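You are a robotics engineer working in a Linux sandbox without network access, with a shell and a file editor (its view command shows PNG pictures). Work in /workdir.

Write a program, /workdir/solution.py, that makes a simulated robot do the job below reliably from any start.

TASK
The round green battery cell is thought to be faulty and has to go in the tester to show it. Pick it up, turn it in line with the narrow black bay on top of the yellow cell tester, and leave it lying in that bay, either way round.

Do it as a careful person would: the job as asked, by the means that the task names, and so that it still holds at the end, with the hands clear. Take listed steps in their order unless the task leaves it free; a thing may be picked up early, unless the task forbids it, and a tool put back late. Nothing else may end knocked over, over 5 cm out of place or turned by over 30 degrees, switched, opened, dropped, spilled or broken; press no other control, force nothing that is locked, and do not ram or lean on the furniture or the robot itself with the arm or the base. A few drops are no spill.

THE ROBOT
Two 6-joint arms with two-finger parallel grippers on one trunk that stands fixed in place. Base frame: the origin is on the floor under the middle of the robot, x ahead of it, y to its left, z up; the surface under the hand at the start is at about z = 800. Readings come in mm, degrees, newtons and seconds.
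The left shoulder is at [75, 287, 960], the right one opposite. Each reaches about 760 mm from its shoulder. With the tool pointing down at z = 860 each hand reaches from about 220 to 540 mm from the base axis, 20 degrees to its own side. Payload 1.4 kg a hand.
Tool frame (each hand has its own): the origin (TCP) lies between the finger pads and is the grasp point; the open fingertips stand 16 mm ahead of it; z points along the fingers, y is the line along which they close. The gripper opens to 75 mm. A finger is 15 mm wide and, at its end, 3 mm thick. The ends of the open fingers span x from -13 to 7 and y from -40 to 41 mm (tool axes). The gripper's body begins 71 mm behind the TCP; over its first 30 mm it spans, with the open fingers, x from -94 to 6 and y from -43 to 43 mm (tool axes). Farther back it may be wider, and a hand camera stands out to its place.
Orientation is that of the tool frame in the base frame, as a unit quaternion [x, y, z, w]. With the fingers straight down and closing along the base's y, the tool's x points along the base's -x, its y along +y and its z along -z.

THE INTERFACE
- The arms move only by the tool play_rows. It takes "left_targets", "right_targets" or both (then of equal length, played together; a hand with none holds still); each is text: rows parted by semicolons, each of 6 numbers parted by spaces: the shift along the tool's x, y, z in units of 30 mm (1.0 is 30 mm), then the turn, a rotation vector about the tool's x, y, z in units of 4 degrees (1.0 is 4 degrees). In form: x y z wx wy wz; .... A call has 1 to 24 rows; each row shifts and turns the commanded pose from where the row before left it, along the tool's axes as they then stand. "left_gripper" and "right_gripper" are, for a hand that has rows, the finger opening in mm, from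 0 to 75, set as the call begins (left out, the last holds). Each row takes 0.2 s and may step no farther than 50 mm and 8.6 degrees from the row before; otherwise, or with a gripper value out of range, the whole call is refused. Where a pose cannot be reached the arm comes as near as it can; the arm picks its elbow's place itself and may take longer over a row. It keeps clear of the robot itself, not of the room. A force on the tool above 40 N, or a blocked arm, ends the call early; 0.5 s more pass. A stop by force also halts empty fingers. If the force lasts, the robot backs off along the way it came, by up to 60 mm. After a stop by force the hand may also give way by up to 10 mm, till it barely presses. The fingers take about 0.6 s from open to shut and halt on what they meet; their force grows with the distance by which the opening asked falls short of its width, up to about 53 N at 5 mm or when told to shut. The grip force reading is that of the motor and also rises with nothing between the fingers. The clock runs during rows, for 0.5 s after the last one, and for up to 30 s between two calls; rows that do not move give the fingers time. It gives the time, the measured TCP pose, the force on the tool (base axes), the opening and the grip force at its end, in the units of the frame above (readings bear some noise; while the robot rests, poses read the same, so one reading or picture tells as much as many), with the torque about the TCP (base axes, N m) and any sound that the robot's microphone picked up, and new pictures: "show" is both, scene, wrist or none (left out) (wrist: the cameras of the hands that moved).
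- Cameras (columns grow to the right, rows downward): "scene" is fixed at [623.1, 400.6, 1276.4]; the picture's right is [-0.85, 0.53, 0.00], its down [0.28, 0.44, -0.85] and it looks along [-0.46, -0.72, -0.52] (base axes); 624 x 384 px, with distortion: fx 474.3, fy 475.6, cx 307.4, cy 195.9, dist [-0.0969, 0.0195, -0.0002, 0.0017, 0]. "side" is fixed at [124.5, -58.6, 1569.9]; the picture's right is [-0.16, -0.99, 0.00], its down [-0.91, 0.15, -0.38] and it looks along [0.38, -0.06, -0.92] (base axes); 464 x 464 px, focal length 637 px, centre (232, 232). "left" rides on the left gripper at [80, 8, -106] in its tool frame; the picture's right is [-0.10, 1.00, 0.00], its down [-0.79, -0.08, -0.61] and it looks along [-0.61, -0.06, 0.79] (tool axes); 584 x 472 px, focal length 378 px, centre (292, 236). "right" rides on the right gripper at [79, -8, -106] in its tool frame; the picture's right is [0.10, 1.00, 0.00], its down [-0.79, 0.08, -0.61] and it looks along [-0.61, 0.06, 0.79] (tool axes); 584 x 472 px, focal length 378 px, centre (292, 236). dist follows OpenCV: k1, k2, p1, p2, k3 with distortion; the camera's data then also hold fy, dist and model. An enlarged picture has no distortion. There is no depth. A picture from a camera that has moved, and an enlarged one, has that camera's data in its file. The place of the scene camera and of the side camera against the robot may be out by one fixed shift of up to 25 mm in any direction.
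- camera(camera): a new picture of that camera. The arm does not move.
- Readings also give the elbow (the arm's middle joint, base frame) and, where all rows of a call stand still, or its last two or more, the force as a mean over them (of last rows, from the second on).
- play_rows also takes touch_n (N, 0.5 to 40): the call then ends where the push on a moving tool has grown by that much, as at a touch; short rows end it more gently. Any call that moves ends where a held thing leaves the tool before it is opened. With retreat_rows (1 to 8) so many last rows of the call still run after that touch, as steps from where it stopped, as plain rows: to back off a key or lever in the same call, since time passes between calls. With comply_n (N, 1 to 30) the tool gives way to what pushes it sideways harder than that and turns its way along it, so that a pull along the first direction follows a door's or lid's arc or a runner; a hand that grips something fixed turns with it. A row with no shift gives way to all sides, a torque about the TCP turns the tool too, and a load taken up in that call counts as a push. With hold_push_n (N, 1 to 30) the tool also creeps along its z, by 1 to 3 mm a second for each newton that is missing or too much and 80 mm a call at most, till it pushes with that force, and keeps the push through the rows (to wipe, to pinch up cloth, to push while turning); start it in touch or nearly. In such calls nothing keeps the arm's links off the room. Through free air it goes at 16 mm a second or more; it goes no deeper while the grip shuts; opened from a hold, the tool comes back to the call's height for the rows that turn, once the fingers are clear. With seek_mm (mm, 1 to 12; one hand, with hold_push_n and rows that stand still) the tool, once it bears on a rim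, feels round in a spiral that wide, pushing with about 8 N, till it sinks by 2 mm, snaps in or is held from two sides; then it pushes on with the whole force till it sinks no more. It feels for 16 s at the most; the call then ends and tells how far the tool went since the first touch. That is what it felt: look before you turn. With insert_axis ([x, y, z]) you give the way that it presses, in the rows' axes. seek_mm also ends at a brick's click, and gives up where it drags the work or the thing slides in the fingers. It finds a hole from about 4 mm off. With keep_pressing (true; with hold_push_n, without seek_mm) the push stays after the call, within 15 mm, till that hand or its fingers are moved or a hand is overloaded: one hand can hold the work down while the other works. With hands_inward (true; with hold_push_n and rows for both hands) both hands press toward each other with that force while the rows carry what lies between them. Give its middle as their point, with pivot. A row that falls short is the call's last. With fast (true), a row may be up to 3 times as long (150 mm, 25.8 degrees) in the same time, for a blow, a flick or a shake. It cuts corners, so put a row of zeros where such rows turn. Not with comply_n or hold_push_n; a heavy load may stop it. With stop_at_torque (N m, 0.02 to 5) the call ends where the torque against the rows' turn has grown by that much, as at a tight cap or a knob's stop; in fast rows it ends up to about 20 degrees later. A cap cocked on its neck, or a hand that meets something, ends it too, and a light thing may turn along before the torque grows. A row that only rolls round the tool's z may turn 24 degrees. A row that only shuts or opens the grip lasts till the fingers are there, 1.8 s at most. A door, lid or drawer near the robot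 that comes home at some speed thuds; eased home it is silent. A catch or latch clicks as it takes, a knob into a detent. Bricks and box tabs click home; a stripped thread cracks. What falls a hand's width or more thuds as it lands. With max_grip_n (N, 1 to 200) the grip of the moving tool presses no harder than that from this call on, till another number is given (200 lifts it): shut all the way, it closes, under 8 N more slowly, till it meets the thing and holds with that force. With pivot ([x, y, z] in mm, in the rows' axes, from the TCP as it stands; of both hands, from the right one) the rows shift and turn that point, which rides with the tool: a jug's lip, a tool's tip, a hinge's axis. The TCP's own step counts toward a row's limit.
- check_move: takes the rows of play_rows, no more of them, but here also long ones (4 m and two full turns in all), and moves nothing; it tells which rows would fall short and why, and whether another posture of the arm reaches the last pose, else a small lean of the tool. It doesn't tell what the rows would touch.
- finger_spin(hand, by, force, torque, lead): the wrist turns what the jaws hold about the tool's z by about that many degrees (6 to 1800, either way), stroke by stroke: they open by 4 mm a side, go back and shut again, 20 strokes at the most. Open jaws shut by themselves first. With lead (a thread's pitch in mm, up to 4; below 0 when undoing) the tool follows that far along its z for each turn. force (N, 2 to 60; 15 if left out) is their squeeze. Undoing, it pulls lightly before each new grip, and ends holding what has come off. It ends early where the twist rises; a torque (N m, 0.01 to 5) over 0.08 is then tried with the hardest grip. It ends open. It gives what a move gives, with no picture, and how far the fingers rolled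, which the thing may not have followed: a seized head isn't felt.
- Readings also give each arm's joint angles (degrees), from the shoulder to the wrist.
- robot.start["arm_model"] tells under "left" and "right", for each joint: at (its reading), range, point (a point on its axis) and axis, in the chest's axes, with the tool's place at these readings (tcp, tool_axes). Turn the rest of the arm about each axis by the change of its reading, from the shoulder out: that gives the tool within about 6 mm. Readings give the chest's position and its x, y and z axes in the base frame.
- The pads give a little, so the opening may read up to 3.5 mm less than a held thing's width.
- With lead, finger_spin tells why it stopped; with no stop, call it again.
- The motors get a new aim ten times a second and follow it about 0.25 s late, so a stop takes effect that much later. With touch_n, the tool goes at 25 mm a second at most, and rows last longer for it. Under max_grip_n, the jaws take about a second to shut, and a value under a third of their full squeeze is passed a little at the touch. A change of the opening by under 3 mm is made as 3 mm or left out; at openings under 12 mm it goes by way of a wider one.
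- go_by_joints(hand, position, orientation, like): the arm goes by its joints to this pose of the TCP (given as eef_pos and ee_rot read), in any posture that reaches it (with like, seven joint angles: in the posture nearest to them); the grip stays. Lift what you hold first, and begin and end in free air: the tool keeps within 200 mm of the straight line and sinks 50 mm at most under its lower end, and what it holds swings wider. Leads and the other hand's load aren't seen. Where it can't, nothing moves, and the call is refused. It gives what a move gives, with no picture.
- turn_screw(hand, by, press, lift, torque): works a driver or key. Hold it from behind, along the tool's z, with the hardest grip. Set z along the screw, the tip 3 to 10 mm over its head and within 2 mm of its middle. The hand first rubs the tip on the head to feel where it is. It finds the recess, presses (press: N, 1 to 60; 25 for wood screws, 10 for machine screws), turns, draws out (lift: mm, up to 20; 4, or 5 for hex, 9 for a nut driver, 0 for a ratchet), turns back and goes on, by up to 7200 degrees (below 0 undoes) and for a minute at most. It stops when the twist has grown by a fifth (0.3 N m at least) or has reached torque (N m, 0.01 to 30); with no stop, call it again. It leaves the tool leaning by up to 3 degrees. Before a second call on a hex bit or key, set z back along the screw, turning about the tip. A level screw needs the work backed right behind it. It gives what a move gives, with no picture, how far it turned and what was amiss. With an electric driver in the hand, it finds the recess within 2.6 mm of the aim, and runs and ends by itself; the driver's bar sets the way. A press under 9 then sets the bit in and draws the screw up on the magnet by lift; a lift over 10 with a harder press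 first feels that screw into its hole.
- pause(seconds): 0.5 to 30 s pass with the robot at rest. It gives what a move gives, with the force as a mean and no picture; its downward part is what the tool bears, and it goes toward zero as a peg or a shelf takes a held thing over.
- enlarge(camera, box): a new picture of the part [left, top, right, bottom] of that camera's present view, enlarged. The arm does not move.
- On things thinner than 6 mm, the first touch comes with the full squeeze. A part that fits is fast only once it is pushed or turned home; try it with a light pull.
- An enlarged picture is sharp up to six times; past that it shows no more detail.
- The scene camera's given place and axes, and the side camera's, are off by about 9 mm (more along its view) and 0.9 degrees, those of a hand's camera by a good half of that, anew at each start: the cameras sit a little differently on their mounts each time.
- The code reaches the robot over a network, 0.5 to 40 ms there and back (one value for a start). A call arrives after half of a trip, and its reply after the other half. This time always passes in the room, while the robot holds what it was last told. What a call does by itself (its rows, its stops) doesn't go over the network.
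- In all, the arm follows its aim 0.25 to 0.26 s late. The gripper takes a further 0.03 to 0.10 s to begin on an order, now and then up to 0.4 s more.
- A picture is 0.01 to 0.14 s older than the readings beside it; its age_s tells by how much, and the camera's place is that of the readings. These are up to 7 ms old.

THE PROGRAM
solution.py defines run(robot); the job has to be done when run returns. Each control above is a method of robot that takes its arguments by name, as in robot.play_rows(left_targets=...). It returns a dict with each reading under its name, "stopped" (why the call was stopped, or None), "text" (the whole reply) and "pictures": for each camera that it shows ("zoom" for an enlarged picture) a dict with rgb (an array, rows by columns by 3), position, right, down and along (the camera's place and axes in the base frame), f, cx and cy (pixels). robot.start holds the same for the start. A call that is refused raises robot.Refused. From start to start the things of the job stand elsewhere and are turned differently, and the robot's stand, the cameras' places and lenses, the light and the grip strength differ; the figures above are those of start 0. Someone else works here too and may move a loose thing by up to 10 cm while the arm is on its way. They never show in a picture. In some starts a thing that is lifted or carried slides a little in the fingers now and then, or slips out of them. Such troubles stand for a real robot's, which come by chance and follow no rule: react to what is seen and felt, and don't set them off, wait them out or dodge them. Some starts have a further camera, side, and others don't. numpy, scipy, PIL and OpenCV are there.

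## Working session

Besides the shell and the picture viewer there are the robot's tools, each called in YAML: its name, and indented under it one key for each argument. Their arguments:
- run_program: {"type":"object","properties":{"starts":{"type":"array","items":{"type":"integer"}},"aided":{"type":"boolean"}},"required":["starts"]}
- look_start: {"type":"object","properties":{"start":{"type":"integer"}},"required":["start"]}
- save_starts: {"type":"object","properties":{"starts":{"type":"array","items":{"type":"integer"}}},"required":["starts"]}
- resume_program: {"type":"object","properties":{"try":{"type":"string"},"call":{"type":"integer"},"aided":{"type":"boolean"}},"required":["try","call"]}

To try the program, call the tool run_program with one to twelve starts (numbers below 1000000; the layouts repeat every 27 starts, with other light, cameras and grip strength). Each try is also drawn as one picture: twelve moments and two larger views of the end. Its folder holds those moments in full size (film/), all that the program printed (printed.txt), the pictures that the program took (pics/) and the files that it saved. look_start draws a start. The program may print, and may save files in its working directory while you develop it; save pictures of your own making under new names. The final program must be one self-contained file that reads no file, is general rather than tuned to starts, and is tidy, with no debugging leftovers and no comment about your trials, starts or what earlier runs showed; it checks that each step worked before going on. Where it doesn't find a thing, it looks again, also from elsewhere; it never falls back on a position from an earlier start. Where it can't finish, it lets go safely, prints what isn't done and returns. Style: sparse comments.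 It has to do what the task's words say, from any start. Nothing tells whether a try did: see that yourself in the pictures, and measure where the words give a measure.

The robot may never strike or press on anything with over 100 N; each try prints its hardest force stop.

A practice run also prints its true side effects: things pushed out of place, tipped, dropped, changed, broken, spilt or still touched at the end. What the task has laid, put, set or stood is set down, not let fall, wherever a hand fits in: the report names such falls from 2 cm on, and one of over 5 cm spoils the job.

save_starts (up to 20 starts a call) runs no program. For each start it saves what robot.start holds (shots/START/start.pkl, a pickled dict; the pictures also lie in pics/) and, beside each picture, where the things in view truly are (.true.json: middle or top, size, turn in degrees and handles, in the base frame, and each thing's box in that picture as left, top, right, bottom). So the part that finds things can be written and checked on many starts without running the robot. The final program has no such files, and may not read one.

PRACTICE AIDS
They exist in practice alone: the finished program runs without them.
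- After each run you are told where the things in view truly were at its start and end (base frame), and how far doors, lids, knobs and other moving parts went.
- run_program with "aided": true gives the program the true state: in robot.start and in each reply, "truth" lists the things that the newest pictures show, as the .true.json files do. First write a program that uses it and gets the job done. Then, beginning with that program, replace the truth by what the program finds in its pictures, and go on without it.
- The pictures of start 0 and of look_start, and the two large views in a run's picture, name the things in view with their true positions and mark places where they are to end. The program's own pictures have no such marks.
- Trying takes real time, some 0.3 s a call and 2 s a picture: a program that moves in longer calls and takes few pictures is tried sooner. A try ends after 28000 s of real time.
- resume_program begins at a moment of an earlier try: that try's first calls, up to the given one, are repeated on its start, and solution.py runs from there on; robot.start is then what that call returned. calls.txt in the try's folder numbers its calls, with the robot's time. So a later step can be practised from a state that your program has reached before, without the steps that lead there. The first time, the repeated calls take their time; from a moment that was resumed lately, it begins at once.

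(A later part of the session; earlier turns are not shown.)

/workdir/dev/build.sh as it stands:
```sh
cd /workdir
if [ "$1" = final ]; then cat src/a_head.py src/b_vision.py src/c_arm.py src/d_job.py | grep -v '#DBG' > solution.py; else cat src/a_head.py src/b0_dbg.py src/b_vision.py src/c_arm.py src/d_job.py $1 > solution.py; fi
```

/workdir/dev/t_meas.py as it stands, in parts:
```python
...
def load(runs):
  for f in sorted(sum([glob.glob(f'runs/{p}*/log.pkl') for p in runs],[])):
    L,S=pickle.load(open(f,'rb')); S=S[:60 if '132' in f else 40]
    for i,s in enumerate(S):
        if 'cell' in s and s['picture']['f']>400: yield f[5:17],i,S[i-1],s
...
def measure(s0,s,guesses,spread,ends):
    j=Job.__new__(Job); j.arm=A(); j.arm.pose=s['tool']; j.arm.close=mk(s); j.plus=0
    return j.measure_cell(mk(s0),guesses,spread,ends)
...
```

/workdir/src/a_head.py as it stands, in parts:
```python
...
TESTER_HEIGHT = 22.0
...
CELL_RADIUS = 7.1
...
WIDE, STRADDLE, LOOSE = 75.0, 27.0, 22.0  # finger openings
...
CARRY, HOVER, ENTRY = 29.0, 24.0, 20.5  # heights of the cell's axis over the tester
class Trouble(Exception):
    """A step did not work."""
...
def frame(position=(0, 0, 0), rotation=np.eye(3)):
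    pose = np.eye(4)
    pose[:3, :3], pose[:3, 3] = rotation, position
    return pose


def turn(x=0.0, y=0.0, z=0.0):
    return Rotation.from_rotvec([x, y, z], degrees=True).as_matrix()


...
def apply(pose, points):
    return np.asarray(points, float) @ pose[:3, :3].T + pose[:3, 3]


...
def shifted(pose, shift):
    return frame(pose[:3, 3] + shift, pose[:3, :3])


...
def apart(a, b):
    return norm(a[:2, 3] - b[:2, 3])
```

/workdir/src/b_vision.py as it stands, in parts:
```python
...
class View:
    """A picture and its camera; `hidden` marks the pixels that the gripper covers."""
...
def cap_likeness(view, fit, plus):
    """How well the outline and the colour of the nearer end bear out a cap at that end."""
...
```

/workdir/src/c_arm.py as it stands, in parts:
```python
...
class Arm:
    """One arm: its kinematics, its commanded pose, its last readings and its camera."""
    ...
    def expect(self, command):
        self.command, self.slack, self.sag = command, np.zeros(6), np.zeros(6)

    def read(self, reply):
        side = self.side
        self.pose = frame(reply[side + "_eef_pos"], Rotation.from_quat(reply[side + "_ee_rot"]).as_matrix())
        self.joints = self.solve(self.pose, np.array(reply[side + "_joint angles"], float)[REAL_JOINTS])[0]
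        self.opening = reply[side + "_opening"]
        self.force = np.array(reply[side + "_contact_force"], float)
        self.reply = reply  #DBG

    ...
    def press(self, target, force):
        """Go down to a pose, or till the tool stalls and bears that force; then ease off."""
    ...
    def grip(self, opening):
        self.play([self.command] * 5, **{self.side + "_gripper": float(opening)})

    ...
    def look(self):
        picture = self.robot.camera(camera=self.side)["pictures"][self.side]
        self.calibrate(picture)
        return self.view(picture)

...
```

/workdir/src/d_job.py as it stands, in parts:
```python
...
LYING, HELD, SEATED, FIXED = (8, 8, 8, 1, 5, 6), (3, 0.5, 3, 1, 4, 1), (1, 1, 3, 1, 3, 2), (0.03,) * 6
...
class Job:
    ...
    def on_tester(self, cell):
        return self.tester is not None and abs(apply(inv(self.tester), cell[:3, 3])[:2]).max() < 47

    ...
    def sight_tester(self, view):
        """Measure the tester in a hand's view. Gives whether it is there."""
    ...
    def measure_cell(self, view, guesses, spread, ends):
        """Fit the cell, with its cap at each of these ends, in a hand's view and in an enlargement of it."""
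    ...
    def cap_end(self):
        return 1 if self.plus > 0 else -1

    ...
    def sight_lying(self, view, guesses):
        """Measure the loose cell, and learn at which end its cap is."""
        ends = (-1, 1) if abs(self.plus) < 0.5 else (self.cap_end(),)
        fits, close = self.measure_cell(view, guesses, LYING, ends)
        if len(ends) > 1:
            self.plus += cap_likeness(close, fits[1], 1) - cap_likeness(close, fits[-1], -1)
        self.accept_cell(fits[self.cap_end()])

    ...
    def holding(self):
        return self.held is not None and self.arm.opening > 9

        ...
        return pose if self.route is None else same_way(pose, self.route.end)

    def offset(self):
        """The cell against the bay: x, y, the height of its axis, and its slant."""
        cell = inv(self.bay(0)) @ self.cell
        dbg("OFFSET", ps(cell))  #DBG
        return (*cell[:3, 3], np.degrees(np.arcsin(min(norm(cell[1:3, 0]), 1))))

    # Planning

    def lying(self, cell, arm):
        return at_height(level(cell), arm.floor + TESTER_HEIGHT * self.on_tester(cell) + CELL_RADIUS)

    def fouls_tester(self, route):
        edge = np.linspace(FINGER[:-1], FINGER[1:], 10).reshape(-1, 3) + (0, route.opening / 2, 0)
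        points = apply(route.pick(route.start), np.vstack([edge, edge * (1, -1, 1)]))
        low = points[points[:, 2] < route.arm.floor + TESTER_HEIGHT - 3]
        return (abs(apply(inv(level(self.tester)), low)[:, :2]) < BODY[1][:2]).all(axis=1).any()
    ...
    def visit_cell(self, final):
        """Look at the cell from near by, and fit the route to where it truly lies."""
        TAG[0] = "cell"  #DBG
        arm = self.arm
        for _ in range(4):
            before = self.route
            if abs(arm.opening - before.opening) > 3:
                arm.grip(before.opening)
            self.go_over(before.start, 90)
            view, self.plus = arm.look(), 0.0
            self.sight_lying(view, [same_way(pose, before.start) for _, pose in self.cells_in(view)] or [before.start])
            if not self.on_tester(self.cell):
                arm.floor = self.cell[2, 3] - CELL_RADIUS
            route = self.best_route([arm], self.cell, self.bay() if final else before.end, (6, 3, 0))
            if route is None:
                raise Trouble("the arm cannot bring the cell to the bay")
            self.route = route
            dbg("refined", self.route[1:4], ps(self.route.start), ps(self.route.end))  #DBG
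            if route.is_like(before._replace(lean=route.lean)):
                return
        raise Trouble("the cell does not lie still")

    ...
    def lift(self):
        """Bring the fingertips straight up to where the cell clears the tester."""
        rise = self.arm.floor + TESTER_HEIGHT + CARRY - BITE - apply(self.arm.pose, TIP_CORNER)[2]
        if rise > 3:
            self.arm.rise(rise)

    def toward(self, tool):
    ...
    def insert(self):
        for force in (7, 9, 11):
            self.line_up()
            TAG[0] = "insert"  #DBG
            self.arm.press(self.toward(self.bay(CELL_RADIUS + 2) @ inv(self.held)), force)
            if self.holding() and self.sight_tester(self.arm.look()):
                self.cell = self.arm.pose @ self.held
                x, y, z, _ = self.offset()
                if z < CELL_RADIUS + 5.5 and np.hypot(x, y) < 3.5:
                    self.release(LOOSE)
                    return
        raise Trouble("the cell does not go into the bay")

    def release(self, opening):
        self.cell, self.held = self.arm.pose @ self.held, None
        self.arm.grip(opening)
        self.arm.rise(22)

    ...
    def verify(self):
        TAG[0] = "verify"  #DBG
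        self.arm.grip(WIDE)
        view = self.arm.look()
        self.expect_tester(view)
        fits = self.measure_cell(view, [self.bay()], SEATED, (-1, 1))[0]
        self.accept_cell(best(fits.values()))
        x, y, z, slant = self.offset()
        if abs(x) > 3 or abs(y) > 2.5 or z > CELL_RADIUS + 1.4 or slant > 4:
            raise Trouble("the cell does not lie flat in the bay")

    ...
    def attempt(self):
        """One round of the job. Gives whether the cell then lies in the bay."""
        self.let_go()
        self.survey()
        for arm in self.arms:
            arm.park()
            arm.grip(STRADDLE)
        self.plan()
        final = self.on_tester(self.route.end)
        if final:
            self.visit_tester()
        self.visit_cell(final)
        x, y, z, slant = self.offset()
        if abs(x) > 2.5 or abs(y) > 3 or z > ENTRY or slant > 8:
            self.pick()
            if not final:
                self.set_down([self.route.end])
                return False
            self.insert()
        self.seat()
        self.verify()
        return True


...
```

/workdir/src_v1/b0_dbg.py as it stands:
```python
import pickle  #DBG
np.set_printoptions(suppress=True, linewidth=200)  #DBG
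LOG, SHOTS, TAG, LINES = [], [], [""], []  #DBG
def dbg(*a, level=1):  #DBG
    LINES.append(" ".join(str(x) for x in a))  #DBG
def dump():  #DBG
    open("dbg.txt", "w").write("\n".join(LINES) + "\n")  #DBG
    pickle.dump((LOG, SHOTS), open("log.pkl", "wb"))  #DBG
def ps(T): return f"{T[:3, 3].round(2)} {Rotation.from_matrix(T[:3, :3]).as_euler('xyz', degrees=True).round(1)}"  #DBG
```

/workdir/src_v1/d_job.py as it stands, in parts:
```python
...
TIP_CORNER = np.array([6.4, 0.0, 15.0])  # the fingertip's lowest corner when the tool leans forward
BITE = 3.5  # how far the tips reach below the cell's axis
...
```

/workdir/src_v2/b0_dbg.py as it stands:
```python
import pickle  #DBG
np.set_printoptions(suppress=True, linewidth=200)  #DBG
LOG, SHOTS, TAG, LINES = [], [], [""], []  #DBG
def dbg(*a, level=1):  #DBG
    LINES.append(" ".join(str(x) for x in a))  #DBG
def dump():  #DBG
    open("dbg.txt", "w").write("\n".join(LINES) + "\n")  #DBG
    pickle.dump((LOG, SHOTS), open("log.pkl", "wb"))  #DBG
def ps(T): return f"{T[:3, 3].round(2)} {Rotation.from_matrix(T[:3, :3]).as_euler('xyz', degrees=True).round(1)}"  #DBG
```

```bash
cd /workdir && python - <<'E'
s=open('src/d_job.py').read()
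s=s.replace('''    # Planning
''','''    def is_clamped(self):
        """Whether the cell is down between the bay's contacts."""
        x, y, z, _ = self.offset()
        return z < CELL_RADIUS + 5.5 and np.hypot(x, y) < 3.5

    def sight_clamped(self):
        if not (self.holding() and self.sight_tester(self.arm.look())):
            return False
        self.cell = self.arm.pose @ self.held
        return self.is_clamped()

    # Planning
''')
s=s.replace('''            if not self.on_tester(self.cell):
                arm.floor = self.cell[2, 3] - CELL_RADIUS
''','''            if self.on_tester(self.cell):
                self.sight_tester(view)
            else:
                arm.floor = self.cell[2, 3] - CELL_RADIUS
''')
s=s.replace('''        rise = self.arm.floor + TESTER_HEIGHT + CARRY - BITE - apply(self.arm.pose, TIP_CORNER)[2]
        if rise > 3:
            self.arm.rise(rise)
''','''        arm = self.arm
        start, tester, floor = arm.pose, self.tester, arm.floor
        rise = floor + TESTER_HEIGHT + CARRY - BITE - apply(start, TIP_CORNER)[2]
        if rise > 3:
            arm.rise(rise)
            if self.on_tester(start @ self.held) and self.sight_clamped():
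                self.tester, arm.floor = tester, floor
                arm.press(start, 3)
                self.release(LOOSE)
                raise Trouble("the tester comes up with the cell")
''')
s=s.replace('''            if self.holding() and self.sight_tester(self.arm.look()):
                self.cell = self.arm.pose @ self.held
                x, y, z, _ = self.offset()
                if z < CELL_RADIUS + 5.5 and np.hypot(x, y) < 3.5:
                    self.release(LOOSE)
                    return
''','''            if self.sight_clamped():
                self.release(LOOSE)
                return
''')
s=s.replace('''        if abs(x) > 2.5 or abs(y) > 3 or z > ENTRY or slant > 8:
''','''        if not (self.is_clamped() or (np.hypot(x, y) < 2.5 and z < ENTRY and slant < 8)):
''')
s=s.replace("abs(x) > 3 or abs(y) > 2.5 or z","abs(x) > 3 or abs(y) > 3 or z")
open('src/d_job.py','w').write(s)
E
sh dev/build.sh
cat > dev/t_cap2.py <<'E'
import sys; sys.path[:0]=['/workdir','/workdir/dev']
from t_meas import *
last=None; ims=[]
for name,i,s0,s in load(sys.argv[1:]):
    if s['tag'] not in('cell','pick'): continue
    if name!=last: print(); print(name,end=' '); last=name
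    end=int(np.sign(apply(inv(s['cell']),(s['tool']@s['mount'])[:3,3])[0]))
    fits,close=measure(s0,s,[s['cell']],LYING,(-1,1))
    d=cap_likeness(close,fits[end],end)-cap_likeness(close,fits[-end],-end)
    print(f"{s['tag'][0]}{d:+.2f}",end=' ')
print()
E
python dev/t_cap2.py 019 020 021 022
```

```text
019_start108 c+0.40 p+0.40 p+0.39 
019_start109 c+0.40 p+0.40 p+0.40 
019_start110 c-0.40 p-0.40 p-0.43 p-0.40 p-0.40 p-0.41 p-0.40 
019_start111 c+0.40 c-0.40 p-0.43 p-0.43 
019_start112 c-0.40 p-0.40 p-0.41 p-0.47 p-0.40 
019_start113 c+0.40 p+0.40 p+0.40 
019_start114 c-0.40 p-0.40 p-0.40 p-0.40 c-0.03 
019_start115 c-0.40 p-0.40 p-0.40 
019_start116 c+0.40 p+0.40 p+0.40 
020_start117 c+0.40 p+0.40 p+0.37 p+0.40 p+0.40 p+0.40 
020_start118 c-0.40 p-0.40 p-0.36 p-0.37 c-0.40 p-0.43 p-0.51 
020_start119 c+0.40 p+0.40 p+0.40 p+0.39 
020_start120 c+0.40 p+0.40 p+0.40 
020_start121 c+0.40 p+0.39 p+0.40 
020_start122 c-0.40 p-0.40 p-0.40 
020_start123 c+0.40 p+0.40 p+0.40 
020_start124 c+0.40 p+0.40 p+0.40 
020_start125 c+0.40 p+0.40 p+0.40 
021_start126 c+0.40 p+0.40 p+0.40 
021_start127 c+0.39 p+0.40 p+0.37 
021_start129 c+0.40 p+0.39 p+0.40 p+0.35 c+0.40 p+0.40 p+0.40 p+0.39 
021_start130 c+0.40 p+0.40 p+0.39 p+0.40 p+0.33 p+0.40 p+0.39 
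021_start131 c+0.40 p+0.39 p+0.39 c+0.40 
021_start133 c-0.40 p-0.40 p-0.50 p-0.44 c-0.40 p-0.40 p-0.40 p-0.27 c-0.40 p-0.40 p-0.40 p-0.32 
021_start134 c+0.40 p+0.40 p+0.40 
022_start128 c-0.43 p-0.41 p-0.44 
022_start129 c+0.40 p+0.40 p+0.45 p+0.40 
022_start131 c+0.40 p+0.40 p+0.40 
022_start132 c-0.40 p-0.40 p-0.40 p-0.40 c-0.33 p-0.40 p-0.17 c-0.40 p-0.37 p-0.45 p-0.40 
022_start133 c-0.40 p-0.40 p-0.40 
```

```bash
cd /workdir && python - <<'E'
s=open('src/d_job.py').read()
s=s.replace('''        ends = (-1, 1) if abs(self.plus) < 0.5 else (self.cap_end(),)
        fits, close = self.measure_cell(view, guesses, LYING, ends)
        if len(ends) > 1:
            self.plus += cap_likeness(close, fits[1], 1) - cap_likeness(close, fits[-1], -1)
''','''        fits, close = self.measure_cell(view, guesses, LYING, (-1, 1))
        self.plus += cap_likeness(close, fits[1], 1) - cap_likeness(close, fits[-1], -1)
''')
open('src/d_job.py','w').write(s)
E
cat > dev/inject.py <<'E'


_run = run
def run(robot):
    rng = np.random.default_rng(int(np.asarray(robot.start["pictures"]["scene"]["rgb"]).sum()))
    mode = MODES[rng.integers(len(MODES))]
    state = dict(done=False, job=None, calls=0)
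    init = Job.__init__
    def new_init(self, robot):
        init(self, robot); state["job"] = self
        if mode == "noside":
            self.fixed = ["scene"]; self.views = [self.views[list(robot.start["pictures"]).index("scene")]] + self.views[-2:] if False else [View(robot.start["pictures"]["scene"])] + self.views[-2:]
        if mode == "blind":
            self.fixed = []; self.views = []
    Job.__init__ = new_init
    def offset():
        a = rng.uniform(0, 360); return turn(z=a) @ (rng.uniform(30, 100), 0, 0)
    def once(name, after, action):
        method = getattr(Job, name)
        def wrapped(self, *a):
            if not after and not state["done"]: state["done"] = True; action(self)
            out = method(self, *a)
            if after and not state["done"]: state["done"] = True; action(self)
            return out
        setattr(Job, name, wrapped)
    def move_cell(job):
        o = offset(); job.cell = shifted(job.cell, o) @ frame(rotation=turn(z=rng.uniform(-40, 40))); dbg("INJECT cell", o.round())
        if job.route: job.route = job.route._replace(start=job.lying(job.cell, job.arm))
    def move_tester(job):
        o = offset(); job.tester = shifted(job.tester, o) @ frame(rotation=turn(z=rng.uniform(-25, 25))); dbg("INJECT tester", o.round())
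    if mode == "cell0": once("survey", True, move_cell)
    if mode == "cell1": once("visit_cell", True, move_cell)
    if mode == "tester0": once("survey", True, move_tester)
    if mode == "tester1": once("pick", True, move_tester)
    if mode.startswith("slip"):
        play = Arm.play
        when = {"slip0": "lift", "slip1": "carry", "slip2": "carry", "slip3": "line"}[mode]
        part = rng.uniform(0.6, 1.0) if mode == "slip2" else rng.uniform(0.2, 0.7)
        def new_play(self, commands, **options):
            job = state["job"]
            if not state["done"] and job.held is not None and not options:
                far = apart(self.command, commands[-1]) > 50
                if (when == "lift") or (when == "carry" and far) or (when == "line" and TAG[0] == "line"):
                    state["done"] = True
                    play(self, commands[:max(1, int(part * len(commands)))])
                    dbg("INJECT slip", ps(self.pose))
                    self.grip(20); self.grip(0)
                    self.expect(self.pose)
                    raise Trouble("a move ended early (injected slip)")
            play(self, commands, **options)
        Arm.play = new_play
    print("MODE", mode)
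    _run(robot)
E
(cat dev/inject.py; echo 'MODES=["slip0","slip1","slip2","slip2","slip3"]') > /tmp/inj.py; sh dev/build.sh /tmp/inj.py; python -c "import solution"
```

```text
(no output)
```

run_program:
  starts: [108,109,110,113,116,120,124,132]

```text
start 108: the program ran to its end; ended at 130 s after 133 calls; force stops 0; side effects: none; picture: runs/023_start108/film.png
truly, at the start (base frame, mm): rechargeable cell middle [451.0, -184.0, 807.0], turned -108.0 degrees; tester bay top [459.0, -7.0, 822.0], turned 0.0 degrees; rechargeable cell middle [340.0, -241.0, 807.0], turned -90.0 degrees; tester spring contact middle [435.0, -7.0, 829.0], slid to -0.0 (shut 0.0, open 4.0); compartment divider middle [539.0, -193.0, 821.0], turned -90.0 degrees; flex film bag middle [559.0, -218.0, 841.0], its own corners [[534.0, -181.0, 842.0], [538.0, -258.0, 837.0], [577.0, -248.0, 842.0], [586.0, -184.0, 841.0]], 100% lying open; direction pad middle [527.0, -148.0, 806.0], turned -90.0 degrees; flex film bag middle [566.0, -227.0, 840.0], its own corners [[531.0, -176.0, 841.0], [534.0, -273.0, 835.0], [598.0, -276.0, 841.0], [602.0, -183.0, 837.0]], 100% lying open; cell tester middle [460.0, -31.0, 817.0], turned 0.0 degrees; load test button middle [487.0, -51.0, 825.0], slid to -0.0 (shut 0.0, open 3.0); compartment divider middle [539.0, -309.0, 821.0], turned -90.0 degrees; direction pad middle [544.0, -174.0, 806.0], turned -65.0 degrees; organiser lid middle [587.0, -253.0, 849.0], turned to -0.0 degrees (shut 0.0, open 185.0); round four-way contact pad middle [548.0, -293.0, 803.0], turned -90.0 degrees; large two-key contact pad middle [533.0, -338.0, 806.0], turned -90.0 degrees; glossy ribbed trigger middle [580.0, -293.0, 834.0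], turned -90.0 degrees
truly, at the end (base frame, mm): rechargeable cell middle [459.0, -5.0, 829.0], turned -179.0 degrees; tester bay top [458.0, -7.0, 822.0], turned 1.0 degrees; tester spring contact middle [432.0, -7.0, 829.0], slid to 1.4 (shut 0.0, open 4.0); cell tester middle [459.0, -31.0, 817.0], turned 1.0 degrees; load test button middle [486.0, -50.0, 825.0], slid to -0.0 (shut 0.0, open 3.0); direction pad middle [527.0, -148.0, 806.0], turned -90.0 degrees; direction pad middle [544.0, -174.0, 806.0], turned -65.0 degrees; compartment divider middle [539.0, -193.0, 821.0], turned -90.0 degrees; parts scale tare button middle [489.0, 205.0, 819.0], slid to -0.0 (shut 0.0, open 2.0); flex film bag middle [559.0, -218.0, 841.0], its own corners [[534.0, -181.0, 842.0], [538.0, -258.0, 837.0], [577.0, -248.0, 842.0], [586.0, -184.0, 841.0]], 100% lying open; flex film bag middle [566.0, -227.0, 840.0], its own corners [[531.0, -176.0, 841.0], [534.0, -273.0, 835.0], [598.0, -276.0, 841.0], [602.0, -183.0, 837.0]], 100% lying open; battery cover middle [584.0, -201.0, 805.0], turned -91.0 degrees; battery pack middle [602.0, -190.0, 805.0], turned -89.0 degrees; rechargeable cell middle [340.0, -241.0, 807.0], turned -90.0 degrees; light guide middle [611.0, -212.0, 808.0], turned -90.0 degrees; mini screwdriver middle [637.0, -197.0, 805.0], turned -90.0 degrees
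truly, parts that move: tester spring contact slides from 0 (shut) to 4 (open) mm: -0 at the start, -0 to 1.5 on the way, 1.4 at the end; load test button slides from 0 (shut) to 3 (open) mm: -0 at the start, -0 to -0 on the way, -0 at the end; organiser lid turns from 0 (shut) to 185 (open) degrees: -0 at the start, -0 to -0 on the way, -0 at the end; parts scale tare button slides from 0 (shut) to 2 (open) mm: -0 at the start, -0 to -0 on the way, -0 at the end; controller direction pad slides from 0 (shut) to 2 (open) mm: -0 at the start, -0 to -0 on the way, -0 at the end
MODE slip1
trouble: a move ended early (injected slip)
The green cell lies in the tester's bay.

start 109: the program ran to its end; ended at 89 s after 79 calls; force stops 0; side effects: none; picture: runs/023_start109/film.png
truly, at the start (base frame, mm): rechargeable cell middle [383.0, -97.0, 807.0], turned -110.0 degrees; tester bay top [441.0, 34.0, 822.0], turned 0.0 degrees; rechargeable cell middle [321.0, -200.0, 807.0], turned -90.0 degrees; tester spring contact middle [416.0, 34.0, 829.0], slid to -0.0 (shut 0.0, open 4.0); cell tester middle [441.0, 10.0, 817.0], turned 0.0 degrees; load test button middle [468.0, -10.0, 825.0], slid to -0.0 (shut 0.0, open 3.0); parts scale tare button middle [539.0, 155.0, 819.0], slid to -0.0 (shut 0.0, open 2.0); direction pad middle [577.0, -198.0, 806.0], turned -90.0 degrees; compartment divider middle [589.0, -243.0, 821.0], turned -90.0 degrees; direction pad middle [594.0, -224.0, 806.0], turned -65.0 degrees; flex film bag middle [609.0, -268.0, 841.0], its own corners [[584.0, -231.0, 842.0], [588.0, -308.0, 837.0], [627.0, -298.0, 842.0], [636.0, -234.0, 841.0]], 100% lying open; parts scale middle [625.0, 210.0, 809.0], turned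 -90.0 degrees; flex film bag middle [616.0, -277.0, 840.0], its own corners [[581.0, -226.0, 841.0], [584.0, -323.0, 835.0], [648.0, -326.0, 841.0], [651.0, -233.0, 837.0]], 100% lying open; compartment divider middle [589.0, -359.0, 821.0], turned -90.0 degrees; organiser lid middle [637.0, -303.0, 849.0], turned to -0.0 degrees (shut 0.0, open 185.0); battery cover middle [634.0, -251.0, 805.0], turned -91.0 degrees
truly, at the end (base frame, mm): rechargeable cell middle [442.0, 33.0, 829.0], turned -180.0 degrees; tester bay top [441.0, 34.0, 822.0], turned 0.0 degrees; tester spring contact middle [414.0, 34.0, 829.0], slid to 1.4 (shut 0.0, open 4.0); load test button middle [468.0, -10.0, 825.0], slid to -0.0 (shut 0.0, open 3.0); cell tester middle [441.0, 10.0, 817.0], turned 0.0 degrees; parts scale tare button middle [539.0, 155.0, 819.0], slid to -0.0 (shut 0.0, open 2.0); rechargeable cell middle [321.0, -200.0, 807.0], turned -90.0 degrees; parts scale middle [625.0, 210.0, 809.0], turned -90.0 degrees; direction pad middle [577.0, -198.0, 806.0], turned -90.0 degrees; direction pad middle [594.0, -224.0, 806.0], turned -65.0 degrees; compartment divider middle [589.0, -243.0, 821.0], turned -90.0 degrees; compartment divider middle [589.0, -359.0, 821.0], turned -90.0 degrees; flex film bag middle [609.0, -268.0, 841.0], its own corners [[584.0, -231.0, 842.0], [588.0, -308.0, 837.0], [627.0, -298.0, 842.0], [636.0, -234.0, 841.0]], 100% lying open; large two-key contact pad middle [583.0, -388.0, 806.0], turned -90.0 degrees; battery cover middle [634.0, -251.0, 805.0], turned -91.0 degrees; flex film bag middle [616.0, -277.0, 840.0], its own corners [[581.0, -226.0, 841.0], [584.0, -323.0, 835.0], [648.0, -326.0, 841.0], [651.0, -233.0, 837.0]], 100%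 lying open
truly, parts that move: tester spring contact slides from 0 (shut) to 4 (open) mm: -0 at the start, -0 to 1.6 on the way, 1.4 at the end; load test button slides from 0 (shut) to 3 (open) mm: -0 at the start, -0 to -0 on the way, -0 at the end; parts scale tare button slides from 0 (shut) to 2 (open) mm: -0 at the start, -0 to -0 on the way, -0 at the end; organiser lid turns from 0 (shut) to 185 (open) degrees: -0 at the start, -0 to -0 on the way, -0 at the end
MODE slip3
trouble: a move ended early (injected slip)
The green cell lies in the tester's bay.

start 110: the program ran to its end; ended at 162 s after 169 calls; force stops 0; side effects: none; picture: runs/023_start110/film.png
truly, at the start (base frame, mm): rechargeable cell middle [317.0, -117.0, 807.0], turned -8.0 degrees; tester bay top [459.0, -2.0, 822.0], turned 0.0 degrees; rechargeable cell middle [340.0, -236.0, 807.0], turned -90.0 degrees; tester spring contact middle [435.0, -2.0, 829.0], slid to -0.0 (shut 0.0, open 4.0); cell tester middle [460.0, -26.0, 817.0], turned 0.0 degrees; load test button middle [487.0, -46.0, 825.0], slid to -0.0 (shut 0.0, open 3.0); direction pad middle [527.0, -148.0, 806.0], turned -90.0 degrees; compartment divider middle [539.0, -193.0, 821.0], turned -90.0 degrees; parts scale tare button middle [489.0, 205.0, 819.0], slid to -0.0 (shut 0.0, open 2.0); flex film bag middle [559.0, -218.0, 841.0], its own corners [[534.0, -181.0, 842.0], [538.0, -258.0, 837.0], [577.0, -248.0, 842.0], [586.0, -184.0, 841.0]], 100% lying open; direction pad middle [544.0, -174.0, 806.0], turned -65.0 degrees; flex film bag middle [566.0, -227.0, 840.0], its own corners [[531.0, -176.0, 841.0], [534.0, -273.0, 835.0], [598.0, -276.0, 841.0], [602.0, -183.0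, 837.0]], 100% lying open; compartment divider middle [539.0, -309.0, 821.0], turned -90.0 degrees; organiser lid middle [587.0, -253.0, 849.0], turned to -0.0 degrees (shut 0.0, open 185.0); round four-way contact pad middle [548.0, -293.0, 803.0], turned -90.0 degrees; battery cover middle [584.0, -201.0, 805.0], turned -91.0 degrees
truly, at the end (base frame, mm): rechargeable cell middle [461.0, -2.0, 829.0], turned 0.0 degrees; tester bay top [459.0, -2.0, 822.0], turned 0.0 degrees; tester spring contact middle [433.0, -2.0, 829.0], slid to 1.4 (shut 0.0, open 4.0); cell tester middle [460.0, -26.0, 817.0], turned 0.0 degrees; load test button middle [487.0, -46.0, 825.0], slid to -0.0 (shut 0.0, open 3.0); direction pad middle [527.0, -148.0, 806.0], turned -90.0 degrees; direction pad middle [544.0, -174.0, 806.0], turned -65.0 degrees; parts scale tare button middle [489.0, 205.0, 819.0], slid to -0.0 (shut 0.0, open 2.0); compartment divider middle [539.0, -193.0, 821.0], turned -90.0 degrees; flex film bag middle [559.0, -218.0, 841.0], its own corners [[534.0, -181.0, 842.0], [538.0, -258.0, 837.0], [577.0, -248.0, 842.0], [586.0, -184.0, 841.0]], 100% lying open; flex film bag middle [566.0, -227.0, 840.0], its own corners [[531.0, -176.0, 841.0], [534.0, -273.0, 835.0], [598.0, -276.0, 841.0], [602.0, -183.0, 837.0]], 100% lying open; battery cover middle [584.0, -201.0, 805.0], turned -91.0 degrees; battery pack middle [602.0, -190.0, 805.0], turned -89.0 degrees; rechargeable cell middle [340.0, -236.0, 807.0], turned -90.0 degrees; light guide middle [611.0, -212.0, 808.0], turned -90.0 degrees; mini screwdriver middle [637.0, -197.0, 805.0], turned -90.0 degrees
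truly, parts that move: tester spring contact slides from 0 (shut) to 4 (open) mm: -0 at the start, -0 to 1.4 on the way, 1.4 at the end; load test button slides from 0 (shut) to 3 (open) mm: -0 at the start, -0 to -0 on the way, -0 at the end; parts scale tare button slides from 0 (shut) to 2 (open) mm: -0 at the start, -0 to -0 on the way, -0 at the end; organiser lid turns from 0 (shut) to 185 (open) degrees: -0 at the start, -0 to -0 on the way, -0 at the end; controller direction pad slides from 0 (shut) to 2 (open) mm: -0 at the start, -0 to -0 on the way, -0 at the end
MODE slip2
trouble: a move ended early (injected slip)
The green cell lies in the tester's bay.

start 113: the program ran to its end; ended at 251 s after 272 calls; force stops 0; side effects: none; picture: runs/023_start113/film.png
truly, at the start (base frame, mm): rechargeable cell middle [365.0, -100.0, 807.0], turned -177.0 degrees; tester bay top [459.0, -40.0, 822.0], turned 0.0 degrees; rechargeable cell middle [340.0, -274.0, 807.0], turned -90.0 degrees; tester spring contact middle [435.0, -40.0, 829.0], slid to -0.0 (shut 0.0, open 4.0); cell tester middle [460.0, -64.0, 817.0], turned 0.0 degrees; load test button middle [487.0, -84.0, 825.0], slid to -0.0 (shut 0.0, open 3.0); compartment divider middle [539.0, -193.0, 821.0], turned -90.0 degrees; direction pad middle [527.0, -148.0, 806.0], turned -90.0 degrees; flex film bag middle [559.0, -218.0, 841.0], its own corners [[534.0, -181.0, 842.0], [538.0, -258.0, 837.0], [577.0, -248.0, 842.0], [586.0, -184.0, 841.0]], 100% lying open; direction pad middle [544.0, -174.0, 806.0], turned -65.0 degrees; parts scale tare button middle [489.0, 205.0, 819.0], slid to -0.0 (shut 0.0, open 2.0); flex film bag middle [566.0, -227.0,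 840.0], its own corners [[531.0, -176.0, 841.0], [534.0, -273.0, 835.0], [598.0, -276.0, 841.0], [602.0, -183.0, 837.0]], 100% lying open; compartment divider middle [539.0, -309.0, 821.0], turned -90.0 degrees; organiser lid middle [587.0, -253.0, 849.0], turned to -0.0 degrees (shut 0.0, open 185.0); round four-way contact pad middle [548.0, -293.0, 803.0], turned -90.0 degrees; large two-key contact pad middle [533.0, -338.0, 806.0], turned -90.0 degrees
truly, at the end (base frame, mm): rechargeable cell middle [460.0, -40.0, 829.0], turned -180.0 degrees; tester bay top [459.0, -42.0, 822.0], turned 0.0 degrees; tester spring contact middle [433.0, -42.0, 829.0], slid to 1.4 (shut 0.0, open 4.0); cell tester middle [460.0, -66.0, 817.0], turned 0.0 degrees; load test button middle [487.0, -86.0, 825.0], slid to -0.0 (shut 0.0, open 3.0); direction pad middle [527.0, -148.0, 806.0], turned -90.0 degrees; direction pad middle [544.0, -174.0, 806.0], turned -65.0 degrees; compartment divider middle [539.0, -193.0, 821.0], turned -90.0 degrees; flex film bag middle [559.0, -218.0, 841.0], its own corners [[534.0, -181.0, 842.0], [538.0, -258.0, 837.0], [577.0, -248.0, 842.0], [586.0, -184.0, 841.0]], 100% lying open; flex film bag middle [566.0, -227.0, 840.0], its own corners [[531.0, -176.0, 841.0], [534.0, -273.0, 835.0], [598.0, -276.0, 841.0], [602.0, -183.0, 837.0]], 100% lying open; battery cover middle [584.0, -201.0, 805.0], turned -91.0 degrees; battery pack middle [602.0, -190.0, 805.0], turned -89.0 degrees; light guide middle [611.0, -212.0, 808.0], turned -90.0 degrees; organiser lid middle [587.0, -253.0, 849.0], turned to -0.0 degrees (shut 0.0, open 185.0); pry tool middle [613.0, -205.0, 803.0], turned -90.0 degrees; mini screwdriver middle [637.0,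 -197.0, 805.0], turned -90.0 degrees
truly, parts that move: tester spring contact slides from 0 (shut) to 4 (open) mm: -0 at the start, -0 to 1.5 on the way, 1.4 at the end; load test button slides from 0 (shut) to 3 (open) mm: -0 at the start, -0 to -0 on the way, -0 at the end; parts scale tare button slides from 0 (shut) to 2 (open) mm: -0 at the start, -0 to -0 on the way, -0 at the end; organiser lid turns from 0 (shut) to 185 (open) degrees: -0 at the start, -0 to -0 on the way, -0 at the end; controller direction pad slides from 0 (shut) to 2 (open) mm: -0 at the start, -0 to -0 on the way, -0 at the end; teal button slides from 0 (shut) to 2 (open) mm: -0 at the start, -0 to -0 on the way, -0 at the end; controller power button slides from 0 (shut) to 2 (open) mm: -0 at the start, -0 to -0 on the way, -0 at the end; purple button slides from 0 (shut) to 2 (open) mm: -0 at the start, -0 to -0 on the way, -0 at the end
MODE slip1
trouble: a move ended early (injected slip)
trouble: the cell is not where it was
The green cell lies in the tester's bay.

start 116: the program ran to its end; ended at 175 s after 172 calls; force stops 0; side effects: none; picture: runs/023_start116/film.png
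truly, at the start (base frame, mm): rechargeable cell middle [371.0, -38.0, 807.0], turned 178.0 degrees; tester bay top [509.0, 84.0, 822.0], turned 0.0 degrees; tester spring contact middle [484.0, 84.0, 829.0], slid to -0.0 (shut 0.0, open 4.0); parts scale tare button middle [489.0, 205.0, 819.0], slid to -0.0 (shut 0.0, open 2.0); cell tester middle [509.0, 60.0, 817.0], turned 0.0 degrees; load test button middle [536.0, 40.0, 825.0], slid to -0.0 (shut 0.0, open 3.0); controller direction pad middle [544.0, -485.0, 826.0], slid to -0.0 (shut 0.0, open 2.0); right thumb cap middle [544.0, -531.0, 837.0], turned -90.0 degrees; controller power button middle [550.0, -508.0, 826.0], slid to -0.0 (shut 0.0, open 2.0); left thumb cap middle [567.0, -468.0, 837.0], turned -90.0 degrees; game controller middle [544.0, -510.0, 818.0], turned -90.0 degrees; large two-key contact pad middle [533.0, -338.0, 806.0], turned -90.0 degrees; rechargeable cell middle [389.0, -150.0, 807.0], turned -90.0 degrees; teal button middle [560.0, -556.0, 826.0], slid to -0.0 (shut 0.0, open 2.0); compartment divider middle [539.0, -309.0, 821.0], turned -90.0 degrees; parts scale middle [575.0, 260.0, 809.0], turned -90.0 degrees
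truly, at the end (base frame, mm): rechargeable cell middle [509.0, 82.0, 829.0], turned -180.0 degrees; tester bay top [508.0, 84.0, 822.0], turned 0.0 degrees; tester spring contact middle [482.0, 84.0, 829.0], slid to 1.4 (shut 0.0, open 4.0); cell tester middle [509.0, 60.0, 817.0], turned 0.0 degrees; load test button middle [536.0, 40.0, 825.0], slid to -0.0 (shut 0.0, open 3.0); parts scale tare button middle [489.0, 205.0, 819.0], slid to -0.0 (shut 0.0, open 2.0); parts scale middle [575.0, 260.0, 809.0], turned -90.0 degrees; direction pad middle [527.0, -148.0, 806.0], turned -90.0 degrees; rechargeable cell middle [389.0, -150.0, 807.0], turned -90.0 degrees; direction pad middle [544.0, -174.0, 806.0], turned -65.0 degrees; compartment divider middle [539.0, -193.0, 821.0], turned -90.0 degrees; charge button middle [778.0, 140.0, 827.0], slid to -0.0 (shut 0.0, open 3.0); compartment divider middle [539.0, -309.0, 821.0], turned -90.0 degrees; large two-key contact pad middle [533.0, -338.0, 806.0], turned -90.0 degrees; flex film bag middle [559.0, -218.0, 841.0], its own corners [[534.0, -181.0, 842.0], [538.0, -258.0, 837.0], [577.0, -248.0, 842.0], [586.0, -184.0, 841.0]], 100% lying open; battery pack middle [602.0, -190.0, 805.0], turned -89.0 degrees
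truly, parts that move: tester spring contact slides from 0 (shut) to 4 (open) mm: -0 at the start, -0 to 1.5 on the way, 1.4 at the end; parts scale tare button slides from 0 (shut) to 2 (open) mm: -0 at the start, -0 to -0 on the way, -0 at the end; load test button slides from 0 (shut) to 3 (open) mm: -0 at the start, -0 to -0 on the way, -0 at the end; controller direction pad slides from 0 (shut) to 2 (open) mm: -0 at the start, -0 to -0 on the way, -0 at the end; controller power button slides from 0 (shut) to 2 (open) mm: -0 at the start, -0 to -0 on the way, -0 at the end; teal button slides from 0 (shut) to 2 (open) mm: -0 at the start, -0 to -0 on the way, -0 at the end; organiser lid turns from 0 (shut) to 185 (open) degrees: -0 at the start, -0 to -0 on the way, -0 at the end; charge button slides from 0 (shut) to 3 (open) mm: -0 at the start, -0 to -0 on the way, -0 at the end
MODE slip2
trouble: a move ended early (injected slip)
The green cell lies in the tester's bay.

start 120: the program ran to its end; ended at 123 s after 128 calls; force stops 0; side effects: none; picture: runs/023_start120/film.png
truly, at the start (base frame, mm): rechargeable cell middle [281.0, 74.0, 807.0], turned 108.0 degrees; tester bay top [381.0, 84.0, 822.0], turned 0.0 degrees; rechargeable cell middle [261.0, -150.0, 807.0], turned -90.0 degrees; tester spring contact middle [356.0, 84.0, 829.0], slid to -0.0 (shut 0.0, open 4.0); load test button middle [408.0, 40.0, 825.0], slid to -0.0 (shut 0.0, open 3.0); cell tester middle [381.0, 60.0, 817.0], turned 0.0 degrees; parts scale tare button middle [489.0, 205.0, 819.0], slid to -0.0 (shut 0.0, open 2.0); parts scale middle [575.0, 260.0, 809.0], turned -90.0 degrees; direction pad middle [527.0, -148.0, 806.0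], turned -90.0 degrees; compartment divider middle [539.0, -193.0, 821.0], turned -90.0 degrees; direction pad middle [544.0, -174.0, 806.0], turned -65.0 degrees; flex film bag middle [559.0, -218.0, 841.0], its own corners [[534.0, -181.0, 842.0], [538.0, -258.0, 837.0], [577.0, -248.0, 842.0], [586.0, -184.0, 841.0]], 100% lying open; parts dish middle [560.0, 460.0, 821.0], turned -90.0 degrees; flex film bag middle [566.0, -227.0, 840.0], its own corners [[531.0, -176.0, 841.0], [534.0, -273.0, 835.0], [598.0, -276.0, 841.0], [602.0, -183.0, 837.0]], 100% lying open; battery cover middle [584.0, -201.0, 805.0], turned -91.0 degrees; organiser lid middle [587.0, -253.0, 849.0], turned to -0.0 degrees (shut 0.0, open 185.0)
truly, at the end (base frame, mm): rechargeable cell middle [382.0, 84.0, 829.0], turned 180.0 degrees; tester bay top [381.0, 84.0, 822.0], turned 0.0 degrees; tester spring contact middle [354.0, 84.0, 829.0], slid to 1.4 (shut 0.0, open 4.0); load test button middle [408.0, 40.0, 825.0], slid to -0.0 (shut 0.0, open 3.0); cell tester middle [381.0, 60.0, 817.0], turned 0.0 degrees; parts scale tare button middle [489.0, 205.0, 819.0], slid to -0.0 (shut 0.0, open 2.0); rechargeable cell middle [261.0, -150.0, 807.0], turned -90.0 degrees; parts scale middle [575.0, 260.0, 809.0], turned -90.0 degrees; direction pad middle [527.0, -148.0, 806.0], turned -90.0 degrees; compartment divider middle [539.0, -309.0, 821.0], turned -90.0 degrees; large two-key contact pad middle [533.0, -338.0, 806.0], turned -90.0 degrees; direction pad middle [544.0, -174.0, 806.0], turned -65.0 degrees; wide four-key contact pad middle [545.0, -340.0, 803.0], turned -90.0 degrees; diamond four-key contact pad middle [551.0, -347.0, 805.0], turned -90.0 degrees; round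 four-way contact pad middle [548.0, -293.0, 803.0], turned -90.0 degrees; compartment divider middle [539.0, -193.0, 821.0], turned -90.0 degrees
truly, parts that move: tester spring contact slides from 0 (shut) to 4 (open) mm: -0 at the start, -0 to 1.4 on the way, 1.4 at the end; load test button slides from 0 (shut) to 3 (open) mm: -0 at the start, -0 to -0 on the way, -0 at the end; parts scale tare button slides from 0 (shut) to 2 (open) mm: -0 at the start, -0 to -0 on the way, -0 at the end; organiser lid turns from 0 (shut) to 185 (open) degrees: -0 at the start, -0 to -0 on the way, -0 at the end
MODE slip2
trouble: a move ended early (injected slip)
The green cell lies in the tester's bay.

start 124: the program ran to its end; ended at 85 s after 83 calls; force stops 0; side effects: none; picture: runs/023_start124/film.png
truly, at the start (base frame, mm): rechargeable cell middle [300.0, -123.0, 807.0], turned -174.0 degrees; tester bay top [399.0, -16.0, 822.0], turned 0.0 degrees; rechargeable cell middle [280.0, -250.0, 807.0], turned -90.0 degrees; tester spring contact middle [375.0, -16.0, 829.0], slid to -0.0 (shut 0.0, open 4.0); cell tester middle [400.0, -40.0, 817.0], turned 0.0 degrees; load test button middle [427.0, -60.0, 825.0], slid to -0.0 (shut 0.0, open 3.0); direction pad middle [527.0, -248.0, 806.0], turned -90.0 degrees; compartment divider middle [539.0, -293.0, 821.0], turned -90.0 degrees; parts scale tare button middle [489.0, 105.0, 819.0], slid to -0.0 (shut 0.0, open 2.0); direction pad middle [544.0, -274.0, 806.0], turned -65.0 degrees; flex film bag middle [559.0, -318.0, 841.0], its own corners [[534.0, -281.0, 842.0], [538.0, -358.0, 837.0], [577.0, -348.0, 842.0], [586.0, -284.0, 841.0]], 100% lying open; flex film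 bag middle [566.0, -327.0, 840.0], its own corners [[531.0, -276.0, 841.0], [534.0, -373.0, 835.0], [598.0, -376.0, 841.0], [601.0, -283.0, 837.0]], 100% lying open; organiser lid middle [587.0, -353.0, 849.0], turned to -0.0 degrees (shut 0.0, open 185.0); battery cover middle [584.0, -301.0, 805.0], turned -91.0 degrees; battery pack middle [602.0, -290.0, 805.0], turned -89.0 degrees; parts organiser middle [587.0, -347.0, 821.0], turned -90.0 degrees
truly, at the end (base frame, mm): rechargeable cell middle [401.0, -16.0, 829.0], turned 180.0 degrees; tester bay top [400.0, -16.0, 822.0], turned 0.0 degrees; tester spring contact middle [373.0, -16.0, 829.0], slid to 1.4 (shut 0.0, open 4.0); load test button middle [427.0, -60.0, 825.0], slid to -0.0 (shut 0.0, open 3.0); cell tester middle [400.0, -40.0, 817.0], turned 0.0 degrees; parts scale tare button middle [489.0, 105.0, 819.0], slid to -0.0 (shut 0.0, open 2.0); parts scale middle [575.0, 160.0, 809.0], turned -90.0 degrees; rechargeable cell middle [280.0, -250.0, 807.0], turned -90.0 degrees; direction pad middle [527.0, -248.0, 806.0], turned -90.0 degrees; direction pad middle [544.0, -274.0, 806.0], turned -65.0 degrees; parts dish middle [560.0, 360.0, 821.0], turned -90.0 degrees; battery cover middle [584.0, -301.0, 805.0], turned -91.0 degrees; mini screwdriver middle [637.0, -297.0, 805.0], turned -90.0 degrees; rechargeable cell middle [714.0, -190.0, 807.0], turned -63.0 degrees; pry tool middle [613.0, -305.0, 803.0], turned -90.0 degrees; organiser lid middle [587.0, -353.0, 849.0], turned to -0.0 degrees (shut 0.0, open 185.0)
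truly, parts that move: tester spring contact slides from 0 (shut) to 4 (open) mm: -0 at the start, -0 to 1.5 on the way, 1.4 at the end; load test button slides from 0 (shut) to 3 (open) mm: -0 at the start, -0 to -0 on the way, -0 at the end; parts scale tare button slides from 0 (shut) to 2 (open) mm: -0 at the start, -0 to -0 on the way, -0 at the end; organiser lid turns from 0 (shut) to 185 (open) degrees: -0 at the start, -0 to -0 on the way, -0 at the end
MODE slip3
trouble: a move ended early (injected slip)
The green cell lies in the tester's bay.

start 132: the program ran to its end; ended at 103 s after 95 calls; force stops 0; side effects: none; picture: runs/023_start132/film.png
truly, at the start (base frame, mm): rechargeable cell middle [357.0, -89.0, 807.0], turned 38.0 degrees; tester bay top [384.0, 84.0, 822.0], turned 0.0 degrees; rechargeable cell middle [264.0, -150.0, 807.0], turned -90.0 degrees; tester spring contact middle [359.0, 84.0, 829.0], slid to -0.0 (shut 0.0, open 4.0); load test button middle [411.0, 40.0, 825.0], slid to -0.0 (shut 0.0, open 3.0); cell tester middle [384.0, 60.0, 817.0], turned 0.0 degrees; direction pad middle [527.0, -148.0, 806.0], turned -90.0 degrees; compartment divider middle [539.0, -193.0, 821.0], turned -90.0 degrees; direction pad middle [544.0, -174.0, 806.0], turned -65.0 degrees; flex film bag middle [559.0, -218.0, 841.0], its own corners [[534.0, -181.0, 842.0], [538.0, -258.0, 837.0], [577.0, -248.0, 842.0], [586.0, -184.0, 841.0]], 100% lying open; flex film bag middle [566.0, -227.0, 840.0], its own corners [[531.0, -176.0, 841.0], [534.0, -273.0, 835.0], [598.0, -276.0, 841.0], [602.0, -183.0, 837.0]], 100% lying open; parts scale tare button middle [489.0, 205.0, 819.0], slid to -0.0 (shut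 0.0, open 2.0); battery cover middle [584.0, -201.0, 805.0], turned -91.0 degrees; organiser lid middle [587.0, -253.0, 849.0], turned to -0.0 degrees (shut 0.0, open 185.0); compartment divider middle [539.0, -309.0, 821.0], turned -90.0 degrees; battery pack middle [602.0, -190.0, 805.0], turned -89.0 degrees
truly, at the end (base frame, mm): rechargeable cell middle [385.0, 82.0, 829.0], turned -180.0 degrees; tester bay top [384.0, 84.0, 822.0], turned 0.0 degrees; tester spring contact middle [357.0, 84.0, 829.0], slid to 1.4 (shut 0.0, open 4.0); load test button middle [411.0, 40.0, 825.0], slid to -0.0 (shut 0.0, open 3.0); cell tester middle [384.0, 60.0, 817.0], turned 0.0 degrees; parts scale tare button middle [489.0, 205.0, 819.0], slid to -0.0 (shut 0.0, open 2.0); rechargeable cell middle [264.0, -150.0, 807.0], turned -90.0 degrees; parts scale middle [575.0, 260.0, 809.0], turned -90.0 degrees; direction pad middle [527.0, -148.0, 806.0], turned -90.0 degrees; compartment divider middle [539.0, -309.0, 821.0], turned -90.0 degrees; large two-key contact pad middle [533.0, -338.0, 806.0], turned -90.0 degrees; wide four-key contact pad middle [545.0, -340.0, 803.0], turned -90.0 degrees; direction pad middle [544.0, -174.0, 806.0], turned -65.0 degrees; round four-way contact pad middle [548.0, -293.0, 803.0], turned -90.0 degrees; diamond four-key contact pad middle [551.0, -347.0, 805.0], turned -90.0 degrees; compartment divider middle [539.0, -193.0, 821.0], turned -90.0 degrees
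truly, parts that move: tester spring contact slides from 0 (shut) to 4 (open) mm: -0 at the start, -0 to 1.5 on the way, 1.4 at the end; load test button slides from 0 (shut) to 3 (open) mm: -0 at the start, -0 to -0 on the way, -0 at the end; parts scale tare button slides from 0 (shut) to 2 (open) mm: -0 at the start, -0 to -0 on the way, -0 at the end; organiser lid turns from 0 (shut) to 185 (open) degrees: -0 at the start, -0 to -0 on the way, -0 at the end; controller direction pad slides from 0 (shut) to 2 (open) mm: -0 at the start, -0 to -0 on the way, -0 at the end
MODE slip3
trouble: a move ended early (injected slip)
The green cell lies in the tester's bay.
```

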